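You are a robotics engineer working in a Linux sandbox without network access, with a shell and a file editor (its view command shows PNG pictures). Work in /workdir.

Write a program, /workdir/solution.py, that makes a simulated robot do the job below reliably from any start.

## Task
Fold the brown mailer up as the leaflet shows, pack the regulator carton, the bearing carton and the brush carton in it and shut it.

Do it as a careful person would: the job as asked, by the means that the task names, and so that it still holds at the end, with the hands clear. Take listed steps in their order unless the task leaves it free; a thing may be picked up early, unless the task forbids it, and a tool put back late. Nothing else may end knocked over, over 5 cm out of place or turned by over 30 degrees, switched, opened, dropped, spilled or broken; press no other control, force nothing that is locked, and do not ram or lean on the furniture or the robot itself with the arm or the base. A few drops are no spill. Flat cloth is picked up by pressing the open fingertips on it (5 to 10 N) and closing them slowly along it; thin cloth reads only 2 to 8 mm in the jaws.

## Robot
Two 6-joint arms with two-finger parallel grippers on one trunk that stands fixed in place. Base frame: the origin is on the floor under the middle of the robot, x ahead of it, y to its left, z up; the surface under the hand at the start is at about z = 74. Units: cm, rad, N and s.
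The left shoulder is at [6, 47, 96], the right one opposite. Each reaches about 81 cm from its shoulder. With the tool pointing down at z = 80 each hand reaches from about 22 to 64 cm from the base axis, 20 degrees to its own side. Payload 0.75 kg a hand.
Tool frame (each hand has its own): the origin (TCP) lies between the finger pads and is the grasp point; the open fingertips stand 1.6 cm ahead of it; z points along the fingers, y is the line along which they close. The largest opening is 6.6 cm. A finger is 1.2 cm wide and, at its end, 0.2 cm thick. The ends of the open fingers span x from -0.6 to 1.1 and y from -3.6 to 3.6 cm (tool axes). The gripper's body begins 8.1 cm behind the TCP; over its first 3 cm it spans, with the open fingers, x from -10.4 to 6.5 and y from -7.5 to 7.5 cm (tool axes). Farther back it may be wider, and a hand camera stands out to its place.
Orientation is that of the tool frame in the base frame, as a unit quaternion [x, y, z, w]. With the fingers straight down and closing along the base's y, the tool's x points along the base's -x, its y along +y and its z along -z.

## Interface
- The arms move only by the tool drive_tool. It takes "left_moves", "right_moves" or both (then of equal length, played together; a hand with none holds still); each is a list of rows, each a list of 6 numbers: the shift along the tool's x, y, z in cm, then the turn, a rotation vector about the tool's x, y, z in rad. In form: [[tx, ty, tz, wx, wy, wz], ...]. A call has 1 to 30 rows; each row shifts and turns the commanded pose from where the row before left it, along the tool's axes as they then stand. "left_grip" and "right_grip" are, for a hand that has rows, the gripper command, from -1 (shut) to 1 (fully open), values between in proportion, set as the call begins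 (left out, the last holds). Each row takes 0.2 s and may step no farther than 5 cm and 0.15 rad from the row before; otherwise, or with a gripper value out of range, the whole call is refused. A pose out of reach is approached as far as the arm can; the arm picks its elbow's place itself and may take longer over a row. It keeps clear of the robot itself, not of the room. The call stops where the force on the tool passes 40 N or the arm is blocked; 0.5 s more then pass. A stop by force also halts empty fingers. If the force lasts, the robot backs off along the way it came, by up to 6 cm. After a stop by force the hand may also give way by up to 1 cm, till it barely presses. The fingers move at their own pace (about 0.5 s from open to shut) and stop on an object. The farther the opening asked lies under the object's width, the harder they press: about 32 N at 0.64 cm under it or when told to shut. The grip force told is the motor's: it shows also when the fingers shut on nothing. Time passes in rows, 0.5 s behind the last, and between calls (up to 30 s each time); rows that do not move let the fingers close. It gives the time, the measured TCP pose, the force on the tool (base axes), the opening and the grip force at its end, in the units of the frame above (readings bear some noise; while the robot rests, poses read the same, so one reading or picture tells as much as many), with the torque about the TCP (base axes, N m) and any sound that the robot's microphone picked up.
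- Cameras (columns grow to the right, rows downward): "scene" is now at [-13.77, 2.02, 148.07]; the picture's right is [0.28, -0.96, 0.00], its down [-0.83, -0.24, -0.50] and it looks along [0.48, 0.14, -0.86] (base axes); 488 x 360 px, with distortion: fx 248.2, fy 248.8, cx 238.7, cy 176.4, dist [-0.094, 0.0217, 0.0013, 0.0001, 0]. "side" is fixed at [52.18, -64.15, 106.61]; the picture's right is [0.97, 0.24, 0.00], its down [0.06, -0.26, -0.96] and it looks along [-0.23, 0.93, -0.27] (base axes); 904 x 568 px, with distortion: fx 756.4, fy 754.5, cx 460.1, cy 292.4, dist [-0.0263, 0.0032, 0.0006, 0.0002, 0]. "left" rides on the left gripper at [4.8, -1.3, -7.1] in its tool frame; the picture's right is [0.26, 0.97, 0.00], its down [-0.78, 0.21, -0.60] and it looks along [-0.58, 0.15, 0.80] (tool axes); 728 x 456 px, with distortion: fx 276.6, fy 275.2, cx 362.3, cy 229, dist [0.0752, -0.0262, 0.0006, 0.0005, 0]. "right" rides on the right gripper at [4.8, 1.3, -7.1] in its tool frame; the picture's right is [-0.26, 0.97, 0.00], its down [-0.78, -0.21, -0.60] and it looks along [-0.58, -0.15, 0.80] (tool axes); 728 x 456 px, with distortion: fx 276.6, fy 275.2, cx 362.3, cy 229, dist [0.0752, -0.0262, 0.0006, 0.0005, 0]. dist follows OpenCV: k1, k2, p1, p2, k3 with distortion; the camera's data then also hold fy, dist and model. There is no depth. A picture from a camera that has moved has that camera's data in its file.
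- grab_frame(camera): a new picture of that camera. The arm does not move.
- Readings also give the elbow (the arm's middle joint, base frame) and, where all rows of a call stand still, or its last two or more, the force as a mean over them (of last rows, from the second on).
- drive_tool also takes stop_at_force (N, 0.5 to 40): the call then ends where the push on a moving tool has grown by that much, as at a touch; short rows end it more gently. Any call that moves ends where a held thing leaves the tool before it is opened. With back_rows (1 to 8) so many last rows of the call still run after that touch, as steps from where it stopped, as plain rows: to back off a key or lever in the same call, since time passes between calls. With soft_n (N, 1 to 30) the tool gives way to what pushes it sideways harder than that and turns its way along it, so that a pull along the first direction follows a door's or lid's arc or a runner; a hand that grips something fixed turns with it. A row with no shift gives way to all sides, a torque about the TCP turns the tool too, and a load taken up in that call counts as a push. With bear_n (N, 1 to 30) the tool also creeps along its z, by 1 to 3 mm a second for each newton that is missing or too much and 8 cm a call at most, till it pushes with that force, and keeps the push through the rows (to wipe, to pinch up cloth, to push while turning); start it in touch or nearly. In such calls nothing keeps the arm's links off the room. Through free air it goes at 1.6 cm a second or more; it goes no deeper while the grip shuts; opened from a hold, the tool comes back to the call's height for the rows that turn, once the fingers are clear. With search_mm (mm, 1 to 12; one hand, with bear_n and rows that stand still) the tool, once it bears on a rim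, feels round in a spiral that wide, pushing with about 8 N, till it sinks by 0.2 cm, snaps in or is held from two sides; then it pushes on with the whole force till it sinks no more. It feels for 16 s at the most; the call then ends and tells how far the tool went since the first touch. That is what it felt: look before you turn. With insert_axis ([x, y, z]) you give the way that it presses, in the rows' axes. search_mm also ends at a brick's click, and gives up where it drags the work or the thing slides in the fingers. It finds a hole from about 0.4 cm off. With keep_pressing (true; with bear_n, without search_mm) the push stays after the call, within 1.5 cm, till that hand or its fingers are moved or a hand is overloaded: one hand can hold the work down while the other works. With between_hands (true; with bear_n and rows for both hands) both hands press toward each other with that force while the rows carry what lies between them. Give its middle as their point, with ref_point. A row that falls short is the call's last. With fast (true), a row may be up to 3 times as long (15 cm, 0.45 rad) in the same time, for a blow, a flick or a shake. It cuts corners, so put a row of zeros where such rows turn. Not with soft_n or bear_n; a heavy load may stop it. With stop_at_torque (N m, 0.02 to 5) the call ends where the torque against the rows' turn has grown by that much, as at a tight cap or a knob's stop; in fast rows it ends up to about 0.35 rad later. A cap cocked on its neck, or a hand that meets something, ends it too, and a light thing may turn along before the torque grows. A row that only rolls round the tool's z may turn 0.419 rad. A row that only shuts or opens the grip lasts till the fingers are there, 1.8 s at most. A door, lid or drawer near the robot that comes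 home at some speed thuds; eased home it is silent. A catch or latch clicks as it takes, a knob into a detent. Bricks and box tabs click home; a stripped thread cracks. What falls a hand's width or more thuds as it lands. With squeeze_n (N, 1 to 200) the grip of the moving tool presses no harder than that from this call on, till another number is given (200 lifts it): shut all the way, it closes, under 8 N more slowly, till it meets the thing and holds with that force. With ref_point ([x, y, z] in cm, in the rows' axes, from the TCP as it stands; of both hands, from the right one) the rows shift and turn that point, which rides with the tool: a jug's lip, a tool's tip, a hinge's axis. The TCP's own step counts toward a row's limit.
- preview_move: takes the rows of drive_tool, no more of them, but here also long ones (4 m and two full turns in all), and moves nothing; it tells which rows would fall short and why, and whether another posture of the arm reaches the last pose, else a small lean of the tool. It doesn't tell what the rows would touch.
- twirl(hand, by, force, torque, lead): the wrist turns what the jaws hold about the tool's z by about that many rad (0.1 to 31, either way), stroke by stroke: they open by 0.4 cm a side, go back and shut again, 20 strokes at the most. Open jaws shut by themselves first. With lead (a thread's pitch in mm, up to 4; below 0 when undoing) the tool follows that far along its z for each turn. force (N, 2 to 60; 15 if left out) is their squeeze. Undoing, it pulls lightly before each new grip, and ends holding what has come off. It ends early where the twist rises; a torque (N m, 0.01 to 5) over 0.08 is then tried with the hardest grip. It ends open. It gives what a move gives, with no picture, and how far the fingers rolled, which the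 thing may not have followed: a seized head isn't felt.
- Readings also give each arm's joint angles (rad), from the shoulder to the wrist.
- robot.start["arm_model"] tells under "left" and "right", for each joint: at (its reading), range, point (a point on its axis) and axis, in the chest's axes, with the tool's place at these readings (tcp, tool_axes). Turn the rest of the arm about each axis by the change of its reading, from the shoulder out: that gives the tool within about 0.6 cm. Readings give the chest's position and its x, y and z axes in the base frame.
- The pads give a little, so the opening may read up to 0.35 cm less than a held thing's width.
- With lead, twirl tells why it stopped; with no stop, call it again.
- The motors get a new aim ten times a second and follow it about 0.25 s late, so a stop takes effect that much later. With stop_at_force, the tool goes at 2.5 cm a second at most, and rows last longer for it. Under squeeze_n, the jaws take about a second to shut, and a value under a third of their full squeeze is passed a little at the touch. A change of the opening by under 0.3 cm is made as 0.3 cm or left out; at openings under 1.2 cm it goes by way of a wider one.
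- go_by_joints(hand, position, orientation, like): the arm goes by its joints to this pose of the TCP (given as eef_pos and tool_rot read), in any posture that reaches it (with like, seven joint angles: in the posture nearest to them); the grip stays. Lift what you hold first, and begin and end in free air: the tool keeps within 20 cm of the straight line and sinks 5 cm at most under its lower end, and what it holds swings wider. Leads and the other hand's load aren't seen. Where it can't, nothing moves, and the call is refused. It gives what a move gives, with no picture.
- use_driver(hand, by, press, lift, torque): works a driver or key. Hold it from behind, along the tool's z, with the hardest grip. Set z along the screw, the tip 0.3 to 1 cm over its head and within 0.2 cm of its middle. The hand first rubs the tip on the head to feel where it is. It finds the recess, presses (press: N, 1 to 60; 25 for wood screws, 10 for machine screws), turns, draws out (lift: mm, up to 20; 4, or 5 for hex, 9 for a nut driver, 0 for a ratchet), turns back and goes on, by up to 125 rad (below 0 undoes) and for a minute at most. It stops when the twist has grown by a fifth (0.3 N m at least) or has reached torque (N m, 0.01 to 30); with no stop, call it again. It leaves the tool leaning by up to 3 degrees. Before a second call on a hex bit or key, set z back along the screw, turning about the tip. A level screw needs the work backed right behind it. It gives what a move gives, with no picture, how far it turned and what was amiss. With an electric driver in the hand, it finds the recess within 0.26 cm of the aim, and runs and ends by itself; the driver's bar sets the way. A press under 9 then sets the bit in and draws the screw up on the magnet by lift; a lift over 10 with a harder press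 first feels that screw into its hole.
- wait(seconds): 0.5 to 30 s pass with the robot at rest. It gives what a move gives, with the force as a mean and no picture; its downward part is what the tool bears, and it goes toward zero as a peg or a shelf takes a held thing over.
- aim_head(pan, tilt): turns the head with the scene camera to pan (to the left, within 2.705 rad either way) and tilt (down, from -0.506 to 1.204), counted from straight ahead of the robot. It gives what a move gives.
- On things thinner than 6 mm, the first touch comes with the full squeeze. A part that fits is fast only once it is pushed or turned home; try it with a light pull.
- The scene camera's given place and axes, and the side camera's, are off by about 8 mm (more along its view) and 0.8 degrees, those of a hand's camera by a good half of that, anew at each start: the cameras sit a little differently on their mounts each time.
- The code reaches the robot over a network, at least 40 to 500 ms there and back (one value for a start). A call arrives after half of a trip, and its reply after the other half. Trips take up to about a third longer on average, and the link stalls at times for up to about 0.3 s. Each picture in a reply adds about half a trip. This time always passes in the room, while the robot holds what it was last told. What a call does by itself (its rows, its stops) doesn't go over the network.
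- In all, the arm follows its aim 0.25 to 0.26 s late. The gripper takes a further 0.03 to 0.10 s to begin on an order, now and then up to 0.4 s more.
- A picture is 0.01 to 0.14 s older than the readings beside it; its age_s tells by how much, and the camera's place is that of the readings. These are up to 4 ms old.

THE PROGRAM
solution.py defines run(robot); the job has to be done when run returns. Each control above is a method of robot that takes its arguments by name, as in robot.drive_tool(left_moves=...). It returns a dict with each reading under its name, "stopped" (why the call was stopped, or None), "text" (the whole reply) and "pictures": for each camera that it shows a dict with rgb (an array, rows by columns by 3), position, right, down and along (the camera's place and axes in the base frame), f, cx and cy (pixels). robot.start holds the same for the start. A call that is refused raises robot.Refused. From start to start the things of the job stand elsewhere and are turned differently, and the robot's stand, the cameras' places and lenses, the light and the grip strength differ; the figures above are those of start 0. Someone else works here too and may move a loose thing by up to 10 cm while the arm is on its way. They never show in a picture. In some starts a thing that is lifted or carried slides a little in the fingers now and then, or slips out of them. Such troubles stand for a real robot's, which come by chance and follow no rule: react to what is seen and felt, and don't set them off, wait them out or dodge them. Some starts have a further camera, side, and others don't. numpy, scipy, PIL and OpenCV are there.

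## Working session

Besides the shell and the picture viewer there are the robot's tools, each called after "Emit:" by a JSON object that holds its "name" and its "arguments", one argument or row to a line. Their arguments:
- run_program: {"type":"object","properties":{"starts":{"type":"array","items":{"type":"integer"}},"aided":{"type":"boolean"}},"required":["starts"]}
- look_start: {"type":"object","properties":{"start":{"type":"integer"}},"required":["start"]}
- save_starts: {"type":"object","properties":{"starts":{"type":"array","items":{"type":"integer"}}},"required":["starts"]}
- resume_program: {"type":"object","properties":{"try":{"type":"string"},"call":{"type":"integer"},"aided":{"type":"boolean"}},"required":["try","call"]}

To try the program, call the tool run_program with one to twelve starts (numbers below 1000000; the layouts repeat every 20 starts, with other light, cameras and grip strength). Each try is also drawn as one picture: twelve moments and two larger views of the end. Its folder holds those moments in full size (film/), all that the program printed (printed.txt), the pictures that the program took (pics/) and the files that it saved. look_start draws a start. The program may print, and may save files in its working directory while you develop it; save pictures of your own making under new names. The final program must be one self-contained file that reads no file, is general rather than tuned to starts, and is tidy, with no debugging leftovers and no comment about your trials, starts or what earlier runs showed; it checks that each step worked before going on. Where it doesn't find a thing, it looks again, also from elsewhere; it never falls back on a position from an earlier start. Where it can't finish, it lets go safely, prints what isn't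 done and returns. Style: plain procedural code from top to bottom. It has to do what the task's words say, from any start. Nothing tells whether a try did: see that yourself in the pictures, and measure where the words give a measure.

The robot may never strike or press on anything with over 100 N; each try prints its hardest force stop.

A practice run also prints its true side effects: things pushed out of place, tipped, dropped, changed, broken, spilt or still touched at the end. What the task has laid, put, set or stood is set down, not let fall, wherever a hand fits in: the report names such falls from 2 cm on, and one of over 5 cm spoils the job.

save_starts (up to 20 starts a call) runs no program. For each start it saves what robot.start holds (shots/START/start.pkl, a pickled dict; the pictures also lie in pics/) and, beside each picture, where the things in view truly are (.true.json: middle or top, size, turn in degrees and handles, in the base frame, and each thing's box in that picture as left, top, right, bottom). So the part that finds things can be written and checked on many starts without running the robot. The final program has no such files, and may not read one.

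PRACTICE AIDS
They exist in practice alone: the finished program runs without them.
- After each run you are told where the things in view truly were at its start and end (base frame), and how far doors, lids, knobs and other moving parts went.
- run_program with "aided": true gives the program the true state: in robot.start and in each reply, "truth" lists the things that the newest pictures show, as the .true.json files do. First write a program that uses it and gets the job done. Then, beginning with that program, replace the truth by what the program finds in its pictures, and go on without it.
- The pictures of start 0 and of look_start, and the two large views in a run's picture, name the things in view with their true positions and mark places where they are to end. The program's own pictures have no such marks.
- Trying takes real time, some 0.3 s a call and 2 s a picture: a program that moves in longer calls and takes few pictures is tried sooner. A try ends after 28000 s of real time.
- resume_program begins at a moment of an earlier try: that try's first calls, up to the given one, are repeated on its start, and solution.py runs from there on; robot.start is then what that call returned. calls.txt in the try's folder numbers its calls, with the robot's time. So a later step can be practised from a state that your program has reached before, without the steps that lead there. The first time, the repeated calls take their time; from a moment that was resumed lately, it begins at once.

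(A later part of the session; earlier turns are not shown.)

```bash
cd /workdir && sed -n 1050,1560p mailer.py
```

```text
    """Bring a hand over a carton and plan anew from its camera's view. None if there is no plan."""
    for _ in range(6):
        spot = S['cartons'][kind]
        job = plan(spot)
        if job is None:
            return None
        h, higher = job['hand'], lifted(job['pose'], 3, 11)
        chart_cartons()
        park(OTHER[h])
        travel(h, over(job['pose']), OPEN)
        seen = spy(h, kind, spot)
        if seen is None and reaches(h, higher, 0.5):
            move(h, [higher], free=True)
            seen = spy(h, kind, spot)
            move(h, [over(job['pose'])], free=True)
        if seen is None:
            seek(kind)
            continue
        S['cartons'][kind] = seen
        job = plan(seen)
        if (job and job['hand'] == h and np.linalg.norm(over(job['pose'])[0] - tip(h)[0]) < 2.5
                and np.linalg.norm(rotation_between(job['pose'][1], tip(h)[1])) < 0.5):
            return job
    raise Stuck(f'there is no steady view of the {kind} carton')


def holds(h, kind):
    return abs(width(h) - CARTONS[kind][1] + 0.1) < 0.55


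def lower_onto(kind, job, jaws):
    """Lower the fingers to a job's pose, unless a last look shows that the carton lies elsewhere."""
    h, spot = job['hand'], S['cartons'][kind]
    descend(h, job['pose'], (3.5, 2.0), jaws)
    seen = spy(h, kind, spot)
    if seen is not None and np.linalg.norm((seen - spot) * (1, 1, 3)) > 1.4:
        S['cartons'][kind] = seen
        return False
    descend(h, job['pose'], (0.9, 0))
    return tip(h)[0][2] < job['pose'][0][2] + 0.6


def pick(kind, job):
    """Grip a carton and lift it a little; let go and back off if that fails."""
    h, pose = job['hand'], job['pose']
    if lower_onto(kind, job, min(OPEN, CARTONS[kind][1] + 2.2)):
        move(h, [tip(h)] * 6, SHUT, squeeze_n=25)
        job['height'] = tip(h)[0][2]
        if holds(h, kind) and move(h, [lifted(pose, 4.6)], step=1.2, free=True) and holds(h, kind):
            S['carrier'] = h
            return True
    move(h, [tip(h)] * 3 + [over(pose)], OPEN, free=True, squeeze_n=200)
    return False


def put(kind, h, pose, way, dip=0):
    """Carry a carton along a way, set it down at a pose, and tell whether it was in the fingers till then.

    A carton that hangs lower at one end by dip is pressed level between loosened fingers.
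    """
    arrived = travel(h, way[0], load=CARTONS[kind][0] / 2) and move(h, way, step=2.5, free=True)
    if holds(h, kind):
        if not arrived:
            raise Stuck(f'the way with the {kind} carton is blocked')
        top = way[-1][0][2] - pose[0][2]
        descend(h, pose, [top - 1.2] + [z + dip for z in (3.5, 1.5, 0.6, -0.15) if z + dip < top - 2])
        if dip > 0.3:
            move(h, [aim(h)] * 2, SHUT, squeeze_n=7)
            for force in (6, 10):
                if tip(h)[0][2] > pose[0][2] + 0.1:
                    move(h, [(*pose[:2], -force * UP)], step=0.4)
    done = holds(h, kind)
    if done:
        move(h, [aim(h)[:2]] * 3 + [lifted(pose, 2)], CARTONS[kind][1] + 0.6, step=1)
    S['carrier'] = None
    move(h, [way[-1]], CARTONS[kind][1] + 0.6, free=True, squeeze_n=200)
    return done


def rake(kind):
    job = approach(kind, lambda spot: plan_rake(kind, spot))
    if job is None:
        raise Stuck(f'the {kind} carton is out of reach')
    h = job['hand']
    lower_onto(kind, job, SHUT)
    if tip(h)[0][2] < job['pose'][0][2] + 1.2:
        move(h, [(*lifted(job['pose'], -0.3), -6 * UP)] * 2, step=0.4)
        press(h, -9 * UP)
        level = tip(h)[0][2] - job['pose'][0][2]
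        if level > -0.9:
            move(h, [(*lifted(job['end'], level), -7 * UP)], step=0.8)
            S['cartons'][kind] = job['goal']
    lift_off(h, 3)
    move(h, [lifted(aim(h), 1, 5)], OPEN, free=True)
    seen = spy(h, kind, S['cartons'][kind])
    if seen is not None:
        S['cartons'][kind] = seen


def shift_carton(kind, banned):
    """Try to move a carton out of a zone; False if no hand has a way to."""
    job = approach(kind, lambda spot: plan_shift(kind, spot, banned))
    if job and pick(kind, job):
        pose = grasp_pose(job, job['goal'])
        if put(kind, job['hand'], pose, [lifted(pose, 4.6)]):
            S['cartons'][kind] = job['goal']
        else:
            seek(kind)
    return job is not None


def swept_zone():
    """Where the blank will pass on its way to the folding place, and where the hands will work there."""
    def paint_strip(place, us, vs):
        paint(zone, vec(*product(us, vs, (0,))) @ rz(place[2]).T + place)

    zone, start = np.zeros(GRID.shape[:2], np.uint8), S['place']
    if not tuck_in_reach():
        paint_strip(start, (20, 27), (-5, 3))
        start = HANDY
    stops = S['place'], start, vec(*NEAR[:2], start[2]), NEAR, S['folding']
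    for a, b in zip(stops, stops[1:]):
        for place, name in product(np.linspace(a, b, 16), PANELS):
            if a is not NEAR or name not in LID_PANELS:
                paint(zone, rim_points(name, place, {'tuck': 80}))
    paint_strip(S['folding'], (-25.5, 25.5), (-6.5, 6.5))
    paint_strip(S['folding'], (-16.5, 16.5), (-15, 10.5))
    return zone


def clear_bench():
    """Move the cartons that lie where the blank has to go."""
    for kind, size in CARTONS.items():
        seek(kind)
        distance = np.linalg.norm(GRID[..., :2] - S['cartons'][kind][:2] - (0.8, 0), axis=-1)
        S['things'][(distance < np.hypot(*size[:2]) / 2 + 1.8) & (S['things'] < 3)] = 0
    search()
    zone = swept_zone()
    banned = zone.copy()
    for name in PANELS:
        paint(banned, rim_points(name, S['place'], {}))
    for _ in range(9):
        todo = [kind for kind, spot in S['cartons'].items()
                if value_at(footprints(kind, spot[None], 0.7, 0.7), zone).max() > 0.5]
        if not todo:
            chart_cartons()
            for h in SIDE:
                park(h)
            return
        todo.sort(key=lambda kind: min(np.linalg.norm((S['cartons'][kind] - shoulder(h))[:2]) for h in SIDE))
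        if not any(shift_carton(kind, banned) for kind in todo):
            rake(todo[0])
    raise Stuck('the cartons lie in the way of the mailer')


def seen_in_tray(h, kind):
    """How many square centimetres of a carton's colour a hand's camera sees in the tray."""
    pic = shoot(h)
    points = vec(*product(np.arange(-7.5, 7.5, 0.25), np.arange(-5, 5, 0.25), (SLOTS[kind][2] + CARTONS[kind][2],)))
    return sample(pic[kind], lens(pic)[0](points @ rz(S['place'][2]).T + vec(*S['place'][:2], TABLE))).sum() / 16


def check_tray(h):
    """Measure the tray with a hand, and with the other one as well if it has moved."""
    before = S['place_for'][h]
    glance(h, {'lid': 5})
    if np.linalg.norm((S['place'] - before) * (1, 1, 10)) > 0.6:
        park(h)
        travel(OTHER[h], watch_pose(OTHER[h]), OPEN)
        glance(OTHER[h], {'lid': 5})


def pack(kind):
    """Fetch a carton and set it in its slot. Whatever its lean at the grasp, the hand comes in nearly upright."""
    u, v, z = SLOTS[kind]
    R = turn(V, -7 * np.sign(u)) @ leaning(U, 0, -V)
    for _ in range(7):
        job = approach(kind, lambda spot: next(grasps(kind, spot), None))
        if job is None:
            rake(kind)
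        elif pick(kind, job):
            h, lean = job['hand'], job['lean']
            S['place'] = S['place_for'][h]
            low = job['height'] - TABLE - 0.6 * (1 - cos(lean)) + 0.15
            dip = (CARTONS[kind][0] / 2 + (v - PACKING_V) * job['mount']) * sin(lean) - 1.3 * (1 - cos(lean))
            way = [at(p + (low + dip) * UP, R) for p in (vec(SIDE[h] * 19, -3, 4), vec(SIDE[h] * 16, -3, 8.3),
                                                         vec(SIDE[h] * 3, PACKING_V, 8.3), vec(u, PACKING_V, 7.6))]
            done = put(kind, h, at(vec(u, PACKING_V, z + low), R), way, dip)
            done = seen_in_tray(h, kind) > 2 or done
            move(h, way[::-1], free=True)
            check_tray(h)
            if done:
                del S['cartons'][kind]
                return
            seek(kind)
    raise Stuck(f'the {kind} carton does not stay in the fingers')


# ---------------------------------------------------------------- getting under the flat panels

# For the panels that are pried up: a point of the free edge, the way out from the hinge, the length,
# and where the gripper's bulky side points, and its lean that way.
EDGES = {'tuck': (vec(-2, 29.72, 0), V, 6.21, U, 0), 'front': (vec(-3, -12.55, 0), -V, 6.9, -U, 0),
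         'left_inner': (vec(-23.18, -1.2, 0), -U, 6.78, V, 0), 'right_inner': (vec(23.18, -1.2, 0), U, 6.78, V, -12)}
SPARE = 0.25  # how far off a panel's edge a finger comes down
PRIED = 9  # the angle from which a finger gets under a panel


def straddle(h, panel, spare):
    """Stand one open finger on the bench, spare off a panel's edge, and tip the other one onto the panel.

    The moment on the wrist tells which of them bears. Tells whether they stand on different levels.
    """
    edge, out, _, mount, aside = EDGES[panel]
    R, axis = leaning(out, 4.2, mount, aside), np.cross(out, UP)
    p = edge + spare * out + across(R, out) * OPEN / 2
    descend(h, at(p, R), (3, 1.9, 1.1) if local_tip(h)[2] > 3 else (1.3, 1.1), OPEN)
    move(h, [at(p + 0.2 * UP, R, -4 * UP)], step=0.45)
    press(h, -19 * UP)
    stance = local_pose(h)
    for a in np.arange(0.55, 3.4, 0.55):
        move(h, [at(*swung(stance, stance[0] - across(R, out) * OPEN / 2, axis, a), -19 * UP)])
        if S['reading'][h + '_moment'] @ rz(S['place'][2]) @ axis < -0.33:
            return True
    lift_off(h, 1.2)
    return False


def rock(h, panel, spare):
    """Clamp a flat panel between a finger on it by its hinge and one at its edge, and tip it up.

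    The crease then keeps it a little off the bench. The clamp holds only close to the hinge, so
    this gives back a better spare for another try, from the edge that the fingers have felt.
    """
    edge, out, length, _, _ = EDGES[panel]
    for spare in spare + vec(0, 0.4, 0.8):
        if straddle(h, panel, spare):
            break
    else:
        return spare - 0.8
    move(h, [aim(h)] * 3, SHUT, squeeze_n=16)
    stance, span = local_pose(h), width(h)
    if span > 4.5:
        hinge = stance[0] + out * (span / 2 - length)
        move(h, [at(*swung(stance, hinge, np.cross(out, UP), a), -19 * UP - 3 * out) for a in range(4, 49, 4)])
    S['angles'][panel] = 14 if width(h) > max(4.5, span - 0.5) else 4
    move(h, [aim(h)[:2]] * 2 + [lifted(aim(h), 2.5), at(stance[0] + 6 * UP, stance[1])], OPEN, free=True, squeeze_n=200)
    return spare + (span - OPEN + 0.4 if span > 4.5 else 0.3)


def by_inner_wall(h, v, a, r):
    """A pinch on the inner wall, r from its hinge, with that wall raised by a."""
    out = SIDE[h] * U
    hinge = 16.4 * out + vec(0, v, MID_CARD)
    return swung((hinge + r * out, leaning(out, 90, V)), hinge, np.cross(out, UP), a)


def bend_overhang(h):
    """Bend up an inner wall that juts out over the bench's edge, with one finger under it."""
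    s = SIDE[h]
    above, before, level, under = [at(vec(s * u, -3.5, z), leaning(s * U, 62, V))
                                   for u, z in ((25.5, 9), (24.5, 3), (24, 1.2), (20.4, 1.2))]
    goto(h, above, OPEN)
    move(h, [before], free=True)
    move(h, [level, under], step=1)
    move(h, [at(*by_inner_wall(h, -3.5, 28, 4.4))], step=0.5)
    S['angles'][h + '_inner'] = 14 if pinch(h, aim(h)) else 4
    move(h, [at(*by_inner_wall(h, -3.5, a, 4.4)) for a in (35, 42, 50, 50, 42, 35, 28)])
    move(h, [at(*by_inner_wall(h, -3.5, 28, r)) for r in (4.4, 4.4, 4.4, 10)]
         + [at(*by_inner_wall(h, -3.5, 40, 11))], OPEN, free=True)


def pry(h, panel):
    """See to it that the front wall or an inner wall stands off the bench."""
    (edge, out, _, mount, aside), spare = EDGES[panel], SPARE
    for _ in range(6):
        glance(h, {'back': 8, 'lid': 3, 'tuck': 10, panel: 12})
        if S['angles'][panel] > PRIED:
            return
        if panel != 'front' and inland(SIDE[h] * 21.6, -3.5, S['place']) < -1.6:
            bend_overhang(h)
        else:
            goto(h, at(edge - 3 * out + 7 * UP, leaning(out, 0, mount, aside)), OPEN)
            spare = rock(h, panel, spare)
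    raise Stuck(f'the {panel.replace("_", " ")} wall does not come off the bench')


def scoop(h, panel, hinge, R, depth):
    """Get an open finger under a pried panel, push it upright and pinch it depth below its edge."""
    _, out, length, _, _ = EDGES[panel]
    first = S['angles'][panel]
    drop = np.clip(length * sin(first) - 0.6, 0.8, 1.6)

    def by_edge(a, spare):
        return at(hinge + out * (length * cos(a) + spare - OPEN / 2) + UP * max(0.6, length * sin(a) - drop), R)

    goto(h, lifted(by_edge(first, 1.0), 6), OPEN)
    descend(h, by_edge(first, 1.0), (2, 0))
    move(h, [by_edge(a, np.interp(a, (50, 76), (-0.5, 0.2))) for a in np.linspace(first, 76, 9)], step=0.7)
    grip = at(hinge + UP * (length - depth), R)
    move(h, [at(hinge + UP * (length - drop - 0.3), R), grip], 2.4, step=0.7)
    if pinch(h, grip, 4):
        return True
    move(h, [tip(h)] * 3 + [lifted(tip(h), 5)], OPEN, free=True)
    return False


# ---------------------------------------------------------------- bringing the blank into place

def hold_down(h, u, v, R, force=32):
    move(h, [at(vec(u, v, 3), R), at(vec(u, v, 1.2), R)], SHUT, free=True)
    move(h, [at(vec(u, v, 0.5), R, -8 * UP)], step=0.4)
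    press(h, -force * UP)


def steady(h):
    """Hold the flat blank down at the best of the points that the hand reaches."""
    points = [(14, -3), (14, 3), (6, -3), (6, 3), (0, -3), (3, -10), (-2, -10)]
    ways = product(points, (15, 25, 32, 38, 44), (0, 20, -20, 40, -40), (90, 60, 120, 30, 0))
    for (u, v), tilt, aside, roll in sorted(ways, key=lambda way: 12 * points.index(way[0]) + way[1] + abs(way[2]) / 4):
        p = at(vec(u, v, 0.3), np.eye(3))[0]
        away = turn(UP, aside) @ unit((p - shoulder(h)) * (1, 1, 0))
        R = pointing(UP * cos(tilt) - away * sin(tilt), away) @ rz(np.radians(roll))
        if (reaches(h, (p, R), 2.5) and headroom((p, R)) > 0.8
                and value_at(p + 2 * vec(U, -U, V, -V), S['heights']).max() < 1):
            goto(h, lifted((p, R), 8.7), SHUT)
            hold_down(h, u, v, rz(S['place'][2]).T @ R, 28)
            return
    raise Stuck('there is no place to hold the blank down')


def haul(h, grip, stops, lift):
    """Slide the mailer through these places by a part that the hand pinches."""
    path = []
    for goal in stops:
        for place in np.linspace(S['place'], goal, 2 + int(abs(goal - S['place'])[2] / 0.15))[1:]:
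            S['place'] = place
            path.append(at(grip[0] + lift * UP, grip[1]))
    move(h, path + [at(*grip)] * 3, step=1.2)
    unsure(1.5, 0.1)


def drag(goal, arrived):
    """Move the blank toward a place by its right inner wall, until arrived() says that it will do."""
    h = 'right'
    for _ in range(4):
        if arrived():
            return
        pry(h, 'right_inner')
        grip = by_inner_wall(h, -1.2, 42, 4.9)
        goto(h, at(*by_inner_wall(h, -1.2, 50, 11)), OPEN)
        move(h, [at(*by_inner_wall(h, -1.2, 42, 8.5))], free=True)
        move(h, [at(*grip)], step=1.2)
        if pinch(h, aim(h)):
            haul(h, grip, [goal], 0.3)
        move(h, [at(*by_inner_wall(h, -1.2, 35, 4.9))] * 2)
        move(h, [aim(h)] * 3 + [at(*by_inner_wall(h, -1.2, 42, 11))], 4, free=True)
        search({'right_inner': 8})
    if not arrived() and not is_at(goal):
        raise Stuck('the blank does not come to where the hands can fold it')


def tuck_in_reach():
    return all(reaches('left', at(p, leaning(V, 0, U)), 2) for p in (vec(-2, 27, 0), vec(4.3, 27.3, 1)))


def by_tuck(a, u, lean, length=TUCK_V - WALL_V, r=3.1):
    """A pinch on the tuck flap from above, with back wall and lid raised together by a."""
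    hinge = vec(u, WALL_V + length * cos(a), MID_CARD + length * sin(a))
    return hinge + r * vec(0, -sin(lean), cos(lean)), turn(U, lean) @ leaning(V, 0, U)


def take_flat_tuck():
    """Pry the tuck flap up and pinch it with the left hand, while the right one holds the blank."""
    before, spare, taken = S['place'], SPARE, False
    steady('right')
    for _ in range(7):
        glance('left', {'tuck': 12}, pose=(EDGES['tuck'][0] + vec(0, -3, 9), leaning(V, 5, U)))
        if np.linalg.norm(S['place'] - before) > 3:
            break
        if S['angles']['tuck'] < PRIED:
            spare = rock('left', 'tuck', spare)
            continue
        taken = scoop('left', 'tuck', vec(4.3, TUCK_V, MID_CARD), leaning(V, 0, U), 3.7)
        if taken:
            break
    lift_off('right', 6)
    goto('right', parked('right'))
    return taken


def fetch_blank():
    """Draw the blank to the robot by its tuck flap and keep hold of that."""
    h = 'left'
    for _ in range(4):
        drag(HANDY, tuck_in_reach)
        if take_flat_tuck():
            move(h, [at(*by_tuck(15, 4.3, 5))], step=1)
            haul(h, by_tuck(15, 4.3, 5), [vec(*NEAR[:2], S['place'][2]), NEAR], 0)
            if pinches_card(h):
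                S['angles'].update(back=8, lid=6, tuck=80)
                return
            S['angles']['tuck'] = 30
            move(h, [tip(h)] * 3 + [lifted(tip(h), 8)], OPEN, free=True)
        goto(h, parked(h), OPEN)
        clear_bench()
    raise Stuck('the tuck flap cannot be taken')


def place_blank():
    """Raise the back wall by the tuck flap, then slide the blank to the folding place.

    A pull along the lid keeps it straight, so that only the back wall's crease gives.
    """
    h, holder = 'left', 'right'
    sight('scene', {'back': 4, 'lid': 6}, skip=('tuck',))
    goto(holder, at(vec(19, 0, 9), tool(holder, 0, 42)), OPEN)
    sight(holder, {'back': 4, 'lid': 6}, skip=('tuck',))
    hold_down(holder, 13.5, 1.5, tool(holder, 0, 42))
    u, lean = local_tip(h)[0], 5
    for a, new_lean, pull in ([(a, 0, 4) for a in range(26, 104, 11)]
                              + [(114, 9, 4), (125, 20, 4), (105, 8, 3), (85, 10, 2), (75, 18, 2), (66, 24, 0)]):
        length, lean = np.linalg.norm(local_tip(h)[1:] - by_tuck(0, 0, lean, 0)[0][1:]), new_lean
        move(h, [at(*by_tuck(a, u, lean, length), pull * vec(0, cos(a), sin(a)))], step=1.5)
    lift_off(holder, 8)
    goto(holder, (vec(*S['folding'][:2], 91) - (2, 21, 0), SQUARE @ tool(holder, 0, 28, 90)), OPEN)
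    if pinches_card(h):
        haul(h, by_tuck(66, u, 26, length), [S['folding'] + (0.6, 0, 0)], 0.2)  # the lid gives a little
    move(h, [aim(h)] * 3 + [at(*by_tuck(66, u, 28, length, 8.5))], OPEN, free=True)
    S['angles'].update(back=52, lid=2, tuck=15)
    goto(h, at(vec(-12, 2, 24), tool(h, 0, 24, 45)))
    loose, doubts = {'back': 8, 'lid': 5, 'tuck': 20}, [{'back': 30}, {'back': 10}]
    if not sight('scene', loose, doubts):
        search(loose, doubts)
    drag(S['folding'], room_all_round)


def room_all_round():
    """Whether the blank lies at the folding place, with room for a gripper between it and the robot's beam."""
    off = S['place'] - S['folding']
    return np.linalg.norm(off * (1.5, 1, 20)) < 3 and S['place'][0] - 25 * abs(off[2]) > BEAM_X + 19


def hold_flat(h, u):
    """Hold the blank down by the side wall on the hand's own side."""
    glance(h, {'back': 6, 'lid': 3, 'tuck': 10})
    goto(h, at(vec(u + SIDE[h], 0, 8), tool(h, 10, 38)))
    hold_down(h, u, 0, tool(h, 10, 38))


def pry_panels():
    """Pry up the panels that are needed later, while all around them still lies flat.

    The right hand then goes on holding the blank down until the left ears are in.
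    """
    hold_flat('left', -13)
    pry('right', 'right_inner')
    hold_flat('right', 14.8)
    lift_off('left', 8)
    pry('left', 'left_inner')
    pry('left', 'front')


# ---------------------------------------------------------------- front and back walls, ears

# A crease springs back by some 65 degrees, so each wall and ear is folded far past upright.

def on_wall(side, a, r, u, off):
    """A point r up the front (side -1) or back (side 1) wall at angle a, and off outside it."""
    return vec(u, side * (WALL_V + r * cos(a) + off * sin(a)), MID_CARD + r * sin(a) - off * cos(a))


def into_wall(side, a):
    return vec(0, -side * sin(a), cos(a))


def crease(h, side, goal):
    """Press a wall that lies over the base on down to an angle, and tell whether it got there."""
    for force in (14, 22, 28) + (31,) * 10:
        p = local_tip(h)
        a = np.degrees(np.arctan2(p[2] - 0.35, side * p[1] - WALL_V))
        if a > goal:
            break
        press(h, rz(S['place'][2]) @ into_wall(side, a) * force)
        if np.linalg.norm(local_tip(h) - p) > 1.5:
            break
    return a > goal - 2


def overfold_back(goal):
    """Push the lid over to the front from behind, working down it to the back wall."""
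    h, first = 'left', S['angles']['back'] - 2

    def way(a, r, tilt, u=-4.5, off=0.6):
        R = tool(h, np.interp(a, (48, 80), (-1, 12)), tilt, 90)
        return at(on_wall(1, a, r, u, off), R, into_wall(1, a) * max(0, a - 55) * 0.27 / r)

    _, behind, top = on_wall(1, first, 24, 0, 0) + (0, 0.9, 0.6)
    arc = [(65, 17, 78), (80, 17, 80), (95, 17, 80), (108, 17, 72), (120, 16, 62), (130, 13, 52), (136, 9.5, 40),
           (141, 6.8, 30)]
    goto(h, at(vec(-7, 5, 27), tool(h, 0, 60, 90)), SHUT)
    move(h, [at(vec(-5.5, behind, top + 4), tool(h, -5, 74, 90))], free=True)
    move(h, [at(vec(-5.5, behind, top - 1.5), tool(h, -4, 76, 90)), way(first, 17, 78, off=2.5)], step=2, free=True)
    move(h, [way(first, 17, 78)] + [way(*point) for point in arc if point[0] > first], step=2)
    move(h, [way(147, 6.5, 25, off=0.35)], step=0.5)
    creased = crease(h, 1, goal)
    move(h, [tip(h)] + [way(*point) for point in arc[:0:-1]] + [way(72, 17, 78), way(72, 21, 70, -11, 2)],
         step=2, free=True)
    move(h, [at(vec(-17, 2, 23), tool(h, 0, 50, 90))], free=True)
    S['angles'].update(back=86, left_back_ear=-26, right_back_ear=-26)
    return creased
```

```bash
cd /workdir && sed -n 1560,2076p mailer.py
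```

```text
    return creased


def fold_back():
    for goal in (155, 156, 157):
        creased = overfold_back(goal)
        glance('left', {'back': 10, 'front': 8, 'left_back_ear': 10}, [{'back': 70}, {'back': 50}])
        if S['angles']['back'] > (75 if creased else 88):
            return
    if S['angles']['back'] < 78:
        raise Stuck('the back wall does not stay up')


def reach_front(R):
    for pose in (at(vec(-20, -6, 20), tool('left', 0, 20, 60)), at(vec(-12, -9, 14), R)):
        goto('left', pose)


def raise_front():
    """Get an open finger under the pried front wall and push it past upright."""
    h, R = 'left', leaning(-V, 5, -U)
    reach_front(R)
    goto(h, at(vec(4, -9, 8), R), OPEN)
    move(h, [at(vec(4, -10.15, 0.35), R, -3 * UP)], step=0.45)
    press(h, -4 * UP)
    level = local_tip(h)[2] - MID_CARD

    def way(a):
        r, off = np.interp(a, (0, 40, 80), (6.5, 6.2, 5.6)), np.interp(a, (40, 90), (0, 0.2))
        p = on_wall(-1, a, r, 4, off) + vec(0, 3, level + 0.2 * (1 - cos(a)))
        return at(p, R, np.interp(a, (30, 60), (4, 0)) * V)

    move(h, [(*way(0)[:2], way(0)[2] - 4 * UP)] + [way(a) for a in range(8, 41, 8)], step=0.5)
    move(h, [way(a) for a in np.linspace(40, 110, 9)[1:]], step=1.2)
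    move(h, [way(a) for a in range(100, 49, -10)] + [lifted(way(45), 6)], free=True)


def overfold_front(goal):
    h, R = 'left', leaning(-V, 12, -U)

    def way(a, off=0.5):
        return at(on_wall(-1, a, 6, 4, off), R, into_wall(-1, a) * (a - 50) * 0.045)

    goto(h, at(vec(4, -13, 9.5), R), SHUT)
    move(h, [at(vec(4, v, z), R) for v, z in ((-13, 3), (-11.2, 3), (-9.6, 4.6))]
         + [way(a) for a in range(80, 141, 10)], step=1.5)
    move(h, [way(148, off=0.3)], step=0.5)
    crease(h, -1, goal)
    move(h, [tip(h)] + [way(a) for a in range(140, 69, -10)] + [at(vec(4, -10, 10), R)], step=1.5, free=True)
    S['angles'].update(front=82, left_front_ear=-6, right_front_ear=-6)


def fold_front():
    for goal in (146, 149, 152):
        if S['angles']['front'] < 35:
            if S['angles']['front'] < PRIED:
                pry('left', 'front')
            raise_front()
        else:
            reach_front(leaning(-V, 12, -U))
        overfold_front(goal)
        glance('left', {'back': 6, 'front': 6, 'left_back_ear': 10, 'left_front_ear': 8},
               [{'front': a} for a in (55, 25, 5)])
        if S['angles']['front'] > 74:
            return
    raise Stuck('the front wall does not stay up')


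def push_ear(h, side):
    """Swing an ear of the front (side -1) or back (side 1) wall in, and tell whether the finger got round.

    The finger pushes low, so that the wall stays up.
    """
    s, z = SIDE[h], 3.4 if side > 0 else 2.9

    def way(a, r=4.3, off=0.75):
        def blend(*values):
            return np.interp(a, (-20, 30, 90, 120, 160), values)

        R = (tool(h, blend(-2, 5, -10, -14, -15), blend(52, 58, 58, 58, 58), 76) if side > 0 else
             tool(h, blend(-13, -20, -10, 0, 8), blend(44, 48, 54, 57, 54), blend(50, 60, 75, 80, 100)))
        v = 5.8 - r * sin(a) + off * cos(a) + z * blend(0.1, 0.1, 0.12, 0.25, 0.4)
        return at(vec(s * (8.5 + r * cos(a) + off * sin(a)), side * v, z), R,
                  -vec(s * sin(a), side * cos(a), 0) * np.interp(a, (0, 155), (0, 2.5)))

    first = -42 if side > 0 else -20
    goto(h, lifted(way(-20, 11, 1 if side > 0 else -3), 5), SHUT)
    if not move(h, [way(first, 7.5, 1.5) if side > 0 else way(first, 9, 0), way(first, 4.4, 1.5)]):
        lift_off(h, 6)
        return False
    done = (move(h, [way(a) for a in (first, first / 2, *range(0, 121, 15))], step=1.0)
            and move(h, [way(a) for a in (135, 145, 160)], step=1.0))
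    move(h, [way(a) for a in (140, 120, 100, 80)] + [lifted(way(80, 4, 9), 3)], step=1.5, free=True)
    return done


def fold_ears(h, walls):
    """Fold one side's ears in. walls holds the angles to which the walls sink in doing so."""
    ears = {h + '_back_ear': 1, h + '_front_ear': -1}
    for _ in range(3):
        for ear, side in ears.items():
            if S['angles'][ear] < 60 and push_ear(h, side):
                S['angles'][ear] = 86
        S['angles'].update(walls)
        glance(h, dict.fromkeys([*walls, *ears], 10), [{ear: a} for ear in ears for a in (35, -10)])
        if all(S['angles'][ear] > 60 for ear in ears):
            return
    raise Stuck(f'the {h} ears do not stay in')


def hold_front(h):
    """Pinch the front wall, set it upright and press the mailer down by it."""
    s = SIDE[h]
    R, p = turn(V, s * 17) @ leaning(-V, 0, s * U), vec(s * 5, -WALL_V, 4.8)
    for _ in range(3):
        top = p - 3.4 * cos(S['angles']['front']) * V
        goto(h, at(top + vec(s * 2, 0, 9), R), 6)
        move(h, [at(top, R)], free=True)
        if pinch(h, at(p, R), 6):
            press(h, -18 * UP)
            S['angles']['front'] = 90
            return
        leave_front(h)
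        glance(h, {'front': 10})
    raise Stuck('the front wall cannot be held')


def leave_front(h):
    move(h, [tip(h)] * 3 + [lifted(tip(h), 0, 6)], 3, free=True)


def fold_left_ears():
    fold_ears('left', {'back': 78, 'front': 68})


def fold_right_ears():
    hold_front('left')
    lift_off('right', 8)
    glance('right', {'back': 10, 'right_back_ear': 10, 'right_front_ear': 10})
    fold_ears('right', {'back': 66})


# ---------------------------------------------------------------- side walls

def raise_side(h):
    """Pinch the inner wall and bring the outer wall upright by it once, to crease it."""
    s, R = SIDE[h], turn(U, 9) @ leaning(SIDE[h] * U, 0, -V)

    def way(a):
        return at(vec(s * (8.82 + 7.58 * cos(a)), -1.4, 4.33 + 7.58 * sin(a)), R)

    for _ in range(4):
        pry(h, h + '_inner')
        if scoop(h, h + '_inner', vec(s * 16.4, -1.4, MID_CARD), R, 2.6):
            move(h, [way(a) for a in (10, 25, 40, 55, 70, 80, 90)], step=1)
            move(h, [way(a) for a in (75, 60, 45)], step=1)
            move(h, [way(45)] * 3 + [at(vec(s * 16.2, -1.4, 15), R)], OPEN, free=True)
            S['angles'].update(side_angles(h, 40, 2, 33))
            return
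        S['angles'][h + '_inner'] = 25
    raise Stuck(f'the {h} inner wall cannot be taken')


def right_back(h):
    """Set the back wall just short of upright.

    Leaning more, it lifts its ear into the side wall's fold; leaning less, the lid's wing is in the way.
    """
    s = SIDE[h]

    def way(a, u=5.0):
        R = tool(h, np.interp(a, (50, 80), (-8, 10)), 82, 90)
        return at(on_wall(1, a, 20.5, s * u, 0.6), R, into_wall(1, a) * max(0, a - 60) * 0.012)

    for goal in (88.5, 90.5, 93):
        if S['angles']['back'] < 84.5:
            goto(h, at(vec(s * 24, 4, 22), tool(h, 0, 45, 90)), SHUT)
            goto(h, way(52, 15))
            move(h, [way(a) for a in (52, 60, 75, 82)], step=2)
            move(h, [way(goal)], step=0.6)
            move(h, [way(82), way(76), way(70), way(70, 15)], step=2, free=True)
            goto(h, at(vec(s * 24, 2, 22), tool(h, 0, 45, 90)))
            S['angles']['back'] = 87
        glance(h, {'back': 6, **side_angles(h, 8, 8, 10)}, [{'back': 72}, side_angles(h, 90, 90, 90)])
        if S['angles']['back'] >= 84.5:
            return
    if S['angles']['back'] < 80:
        raise Stuck('the back wall does not stay upright')


def iron(h):
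    """Push the side wall upright and press its top strip flat with the side of the shut fingers."""
    s = SIDE[h]

    def way(u, z, tilt=88, force=0):
        R = tool(h, -9, tilt, 90)
        return at(vec(s * u, -1.2, z) - R @ vec(1.7, 0, -2.4), R, force * vec(-s * (tilt - 58) / 110, 0, -1))

    goto(h, way(24, 13, 70), SHUT)
    move(h, [way(22, 8.5, 82), way(16, 9), way(12, 9.3), way(9.2, 8.9)], step=1.2, free=True)
    for point in ((8.7, 7.9, 88, 6), (8.5, 7.3, 86, 29), (8.5, 7.2, 70, 27), (8.5, 7.2, 60, 24)):
        if not move(h, [way(*point)], step=0.4):
            break
    move(h, [way(8.5, 8, 58), way(11, 10.5, 58), way(17, 13.5, 55), way(24, 15, 50)], step=2, free=True)


def roll_side(h):
    """Roll the inner wall down inside with one finger, the other one outside, and press its tabs home."""
    s = SIDE[h]

    def way(u, z, tilt=0, jaws=OPEN, force=0):
        R = tool(h, 0, tilt, 178)
        return at(vec(s * u, -2.4, z) - across(R, s * U * cos(tilt) - UP * sin(tilt)) * jaws / 2, R, -force * UP)

    entry = [way(u, z, 17) for u, z in ((18, 13), (16, 11), (13, 9.6), (9, 8.8), (5, 7.4), (3.6, 6.6))]
    goto(h, at(vec(s * 24, -3, 17), tool(h, 0, 20, 120)))
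    goto(h, entry[0], OPEN)
    move(h, entry[1:4], step=1.2, free=True)
    move(h, entry[4:], step=0.8)
    for u, z, tilt, jaws in ((3.6, 5.8, 12, 5.7), (4.2, 3.6, 6, 4.8), (5.0, 2.3, 2, 4.0), (5.8, 1.6, 0, 3.2)):
        move(h, [way(u, z, tilt, jaws)] * 2, jaws, step=0.7)
        if local_tip(h)[2] > z + 1.0 or width(h) > jaws + 0.35:
            move(h, [way(3.6, 5.8, 12)] + entry[::-1], OPEN, step=1.2, free=True)
            return
    z = local_tip(h)[2]
    clamp = way(7.9, z + 0.7, 0, 1)
    move(h, [way(7.0, z + 0.2, 0, 2), way(7.9, z + 0.5, 0, 1), clamp], SHUT)
    move(h, [clamp] * 2)
    move(h, [clamp] * 3, SHUT, squeeze_n=8)
    for rise in (0.2, -0.3, -0.8):
        if S['clicks'] < 2 and width(h) < 1.6:
            move(h, [way(7.9, z + rise, 0, 1, 8)], step=0.3)
    move(h, [way(7.9, 2.2, 0, 1)] * 3, max(3.5, width(h) + 2), squeeze_n=200)
    move(h, [way(7.9, 6, 0, 1), at(vec(s * 8.4, -2.2, 10), turn(U, 9) @ tool(h, 0, 0, 178))], free=True)


def fold_side(h):
    """Fold a side wall over its ears until both its tabs have clicked into the base."""
    raise_side(h)
    S['clicks'] = 0
    for _ in range(4):
        right_back(h)
        for step in (iron, roll_side):
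            step(h)
            if S['clicks'] >= 2:
                S['angles'].update(locked_side(h), back=88)
                return
        S['angles'].update(side_angles(h, 50, 45, 45))
    raise Stuck(f'the tabs of the {h} wall do not click in')


def fold_right_side():
    fold_side('right')


def fold_left_side():
    glance('right')
    hold_front('right')
    leave_front('left')
    fold_side('left')


def place_tray():
    """Draw the tray closer by its front wall, which the right hand still holds."""
    h = 'right'
    glance('left')
    goto('left', parked('left'))
    for _ in range(3):
        grip = local_pose(h)
        move(h, [tip(h)])
        haul(h, grip, [S['packing']], 0.25)
        leave_front(h)
        glance(h, {'lid': 5})
        if is_at(S['packing']):
            break
        hold_front(h)
    else:
        raise Stuck('the tray does not come to where it can be packed')
    glance('left', {'lid': 5}, [{'tuck': 55}])
    if S['angles']['tuck'] > 35:
        straighten_tuck()


# ---------------------------------------------------------------- the lid

def on_lid(panel, p, R, force=(0, 0, 0), **angles):
    """A pose that is given on the flat blank and rides on a panel, the back wall being upright."""
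    M, t = folded(panel, {'back': 90, **angles})
    return at(M @ p + t, M @ R, force)


def on_tuck(h, tuck, lid=0, u=4.5, force=(0, 0, 0)):
    return on_lid('tuck', vec(SIDE[h] * u, 26.7, MID_CARD), leaning(SIDE[h] * U, 90, -V), force, tuck=tuck, lid=lid)


def beside_lid(h):
    goto(h, at(vec(SIDE[h] * 24, 2, 21), tool(h, 0, 40)), OPEN)


def take_tuck(h):
    """Pinch the tuck flap from the side."""
    tuck, lid = S['angles']['tuck'], S['angles']['lid']
    beside_lid(h)
    goto(h, on_tuck(h, tuck, lid, 16))
    for u in (4.5, 3.7, 3):
        move(h, [on_tuck(h, tuck, lid, u)], OPEN, free=True)
        if pinch(h, aim(h)):
            return
    raise Stuck('the tuck flap cannot be taken from the side')


def leave_tuck(h):
    tuck, lid = S['angles']['tuck'], S['angles']['lid']
    move(h, [on_tuck(h, tuck, lid, u) for u in (4.5, 4.5, 4.5, 17)], 4, free=True)


def straighten_tuck():
    """Bend back a tuck flap that hangs over the tray."""
    take_tuck('left')
    move('left', [on_tuck('left', a, force=-6 * UP) for a in (30, 15, 0, -12, -24, -10, 10)], step=1)
    S['angles'].update(lid=0, tuck=10)
    leave_tuck('left')
    beside_lid('left')
    check_tray('left')


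def crease_tuck():
    """Fold the tuck flap with the left hand, which then keeps the lid steady by it."""
    chart_cartons()
    for h in ('right', 'left'):
        travel(h, watch_pose(h), OPEN)
        glance(h, {'lid': 5, 'tuck': 10})
    take_tuck('left')
    for angles in ((45, 60, 75, 90, 100, 112, 120), (90, 70, 45)):
        move('left', [on_tuck('left', a, force=-6 * UP) for a in angles], step=1)
    S['angles'].update(lid=0, tuck=45)


def fold_wing(h):
    """Swing a wing in with one finger, then squeeze it onto the lid against the other."""
    s, wing = SIDE[h], h + '_wing'
    R = leaning(s * U, 90, V)

    def way(a, jaws=OPEN, r=4.7):
        return on_lid('lid', vec(s * (7.7 + r * cos(a) + 0.3 * sin(a)), 19,
                                 MID_CARD + r * sin(a) - 0.3 * cos(a) - jaws / 2), R)

    for _ in range(3):
        goto(h, way(-10, r=12), OPEN)
        move(h, [way(-22)], free=True)
        move(h, [way(a) for a in (-10, *range(0, 106, 15), 118)], step=0.8)
        for a, jaws in ((122, 4.9), (135, 3.9), (147, 3.0)):
            move(h, [way(a, jaws)] * 2, jaws, step=0.7)
        move(h, [on_lid('lid', vec(s * 3.2, 19, 0.5), R)] * 3, 1.0)
        move(h, [way(a) for a in (135, 110, 90, 75)], OPEN, step=1)
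        move(h, [way(20, r=12)], free=True)
        S['angles'][wing] = 90
        reconsider(shoot('scene'), [{wing: 30}, {wing: 0}])
        if S['angles'][wing] > 60:
            return
    raise Stuck(f'the {h} wing does not stay folded')


def fold_wings():
    goto('right', at(vec(22, 2, 19), tool('right', 0, 50, 90)))
    fold_wing('right')
    take_tuck('right')
    leave_tuck('left')
    press('right', -6 * UP)
    fold_wing('left')


def dip_lid(dips):
    """Swing the lid to these angles by the tuck flap, which leads its wings into the tray, and let go."""
    for angles in dips:
        move('right', [on_tuck('right', 48, a, force=-3 * UP) for a in angles], step=1)
    S['angles'].update(lid=dips[-1][-1], tuck=48)
    leave_tuck('right')
    S['angles'].update(lid=33, tuck=50)
    beside_lid('right')


def hold_rim():
    """Hold the tray down by the top of its left wall."""
    h, R = 'left', tool('left', -5, 58, 90)
    goto(h, at(vec(-18, -1, 13), R), SHUT)
    track(h, [at(vec(u, -1, z), R) for u, z in ((-10.5, 9), (-8.4, 8.3), (-8.3, 8.0))], step=1.5)
    move(h, [(*lifted(aim(h), -0.6), -5 * UP)], step=0.3)
    press(h, rz(S['place'][2]) @ vec(3, 0, -16))


def fork(lean):
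    return turn(U, lean) @ tool('right', 0, 20, 90)


def outside(panel, v, lid, tuck=0, off=MID_CARD):
    """A point on the outer face of the lid or the tuck flap."""
    M, t = folded(panel, {'back': 90, 'lid': lid, 'tuck': tuck})
    return M @ vec(0, v, -off) + t


def tuck_in():
    """With one finger on the lid and one on the tuck flap, curl the flap and lead it behind the front wall."""
    h, jaws, low = 'right', 4.0, 3.4

    def way(lid, tuck, off=MID_CARD):
        front = outside('tuck', TUCK_V + low, lid, tuck, off)
        span = outside('lid', TUCK_V - np.sqrt(jaws ** 2 - (low * sin(tuck)) ** 2) + low * cos(tuck), lid) - front
        lean = max(0, np.degrees(np.arctan2(span[2], span[1])))
        return at(front + vec(0, cos(lean), sin(lean)) * jaws / 2, fork(lean))

    goto(h, at(vec(14, -3, 22), fork(0)), jaws)
    goto(h, way(33, 43, 3))
    track(h, [way(*point) for point in ((33, 43, 1), (33, 48), (33, 66), (35, 84), (38, 100), (42, 110), (47, 116),
                                        (54, 117), (62, 116), (70, 113))])
    move(h, [on_top(70, 12, jaws)], step=0.7)


def on_top(lid, lean=0, jaws=OPEN, force=0):
    """The rear finger on the lid near its front edge."""
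    return at(outside('lid', 20, lid) - vec(0, cos(lean), sin(lean)) * jaws / 2, fork(lean), -force * UP)


def press_lid():
    h = 'right'
    move(h, [on_top(72)], OPEN, step=0.7)
    move(h, [on_top(a, force=3) for a in (80, 87, 92)], step=0.5)
    move(h, [on_top(94, force=12)], step=0.3)
    lift_off(h, 5)


def shut_lid():
    """Tuck the lid in and press it home; then see, with the hands clear, that it stays down."""
    dip_lid([(8, 16, 24, 32, 40, 50, 58, 66), (50, 40, 30)])
    for _ in range(3):
        hold_rim()
        if S['angles']['lid'] < 70:
            tuck_in()
        else:
            goto('right', lifted(on_top(72), 4), OPEN)
        press_lid()
        lift_off('left', 5)
        S['angles'].update(lid=90, tuck=90)
        goto('left', watch_pose('left'), OPEN)
        glance('right', {'lid': 12, 'tuck': 20},
               [{'lid': lid, 'tuck': tuck} for lid, tuck in ((78, 100), (62, 65), (50, 60), (35, 55))])
        if S['angles']['lid'] > 84:
            return
        if S['angles']['lid'] < 70:
            take_tuck('right')
            dip_lid([(40, 30, 22)])
    raise Stuck('the lid does not stay shut')


# ---------------------------------------------------------------- the job

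def begin(robot):
    S.clear()
    S.update(
        robot=robot, reading=robot.start,
        clicks=0,  # the clicks heard
        carrier=None,  # the hand that carries a carton
        offset={h: np.zeros(6) for h in SIDE},  # true joint angles less those read
        aim={}, lead={}, command={}, push={},  # for each hand, the last row of plan_rows()
        estimate=np.zeros(33), covariance=np.diag(FIRST_SPREAD ** 2),  # see ERRORS_OF
        place=vec(0, 0, -np.pi / 2), angles=dict.fromkeys(PANELS, 0),  # the mailer and its folds
        place_for={},  # the mailer's place as each hand last saw it
        cartons={},  # the places of the cartons that are not packed yet
        inland=None, things=None, heights=np.zeros(GRID.shape[:2]),  # charts; heights has the cartons too
        folding=FOLDING, packing=PACKING)
    for h in SIDE:
        take_stock(h)


def let_go():
    """Set down a carton that is still in a hand, open both hands and lift them clear."""
    for h in SIDE:
        try:
            if S['carrier'] == h:
                move(h, [lifted(tip(h), TABLE + 0.6 - tip(h)[0][2])], step=0.5, stop_at_force=8)
            move(h, [tip(h)] * 3, min(OPEN, width(h) + 2), squeeze_n=200)
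            lift_off(h, np.clip(TABLE + 12 - tip(h)[0][2], 3, 12))
        except Stuck as trouble:
            print(f'The {h} hand is not clear: {trouble}.')


STEPS = (
    ('find the mailer', survey),
    ('move the cartons out of its way', clear_bench),
    ('take the blank by its tuck flap', fetch_blank),
    ('bring it to the folding place', place_blank),
    ('pry up its side and front panels', pry_panels),
    ('fold the back wall up', fold_back),
    ('fold the front wall up', fold_front),
    ('fold the left ears in', fold_left_ears),
    ('fold the right ears in', fold_right_ears),
    ('roll and lock the right wall', fold_right_side),
    ('roll and lock the left wall', fold_left_side),
    ('bring the tray to the packing place', place_tray),
    ('pack the regulator carton', lambda: pack('regulator')),
    ('pack the bearing carton', lambda: pack('bearing')),
    ('pack the brush carton', lambda: pack('brush')),
    ('fold the tuck flap', crease_tuck),
    ('fold the wings', fold_wings),
    ('shut the lid', shut_lid))


def run(robot):
    begin(robot)
    for number, (_, step) in enumerate(STEPS):
        try:
            step()
        except Exception as trouble:
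            let_go()
            print(f'Stopped, because {trouble}. Not done:', '; '.join(what for what, _ in STEPS[number:]) + '.')
            return
    print('The mailer is folded, packed and shut.')
```

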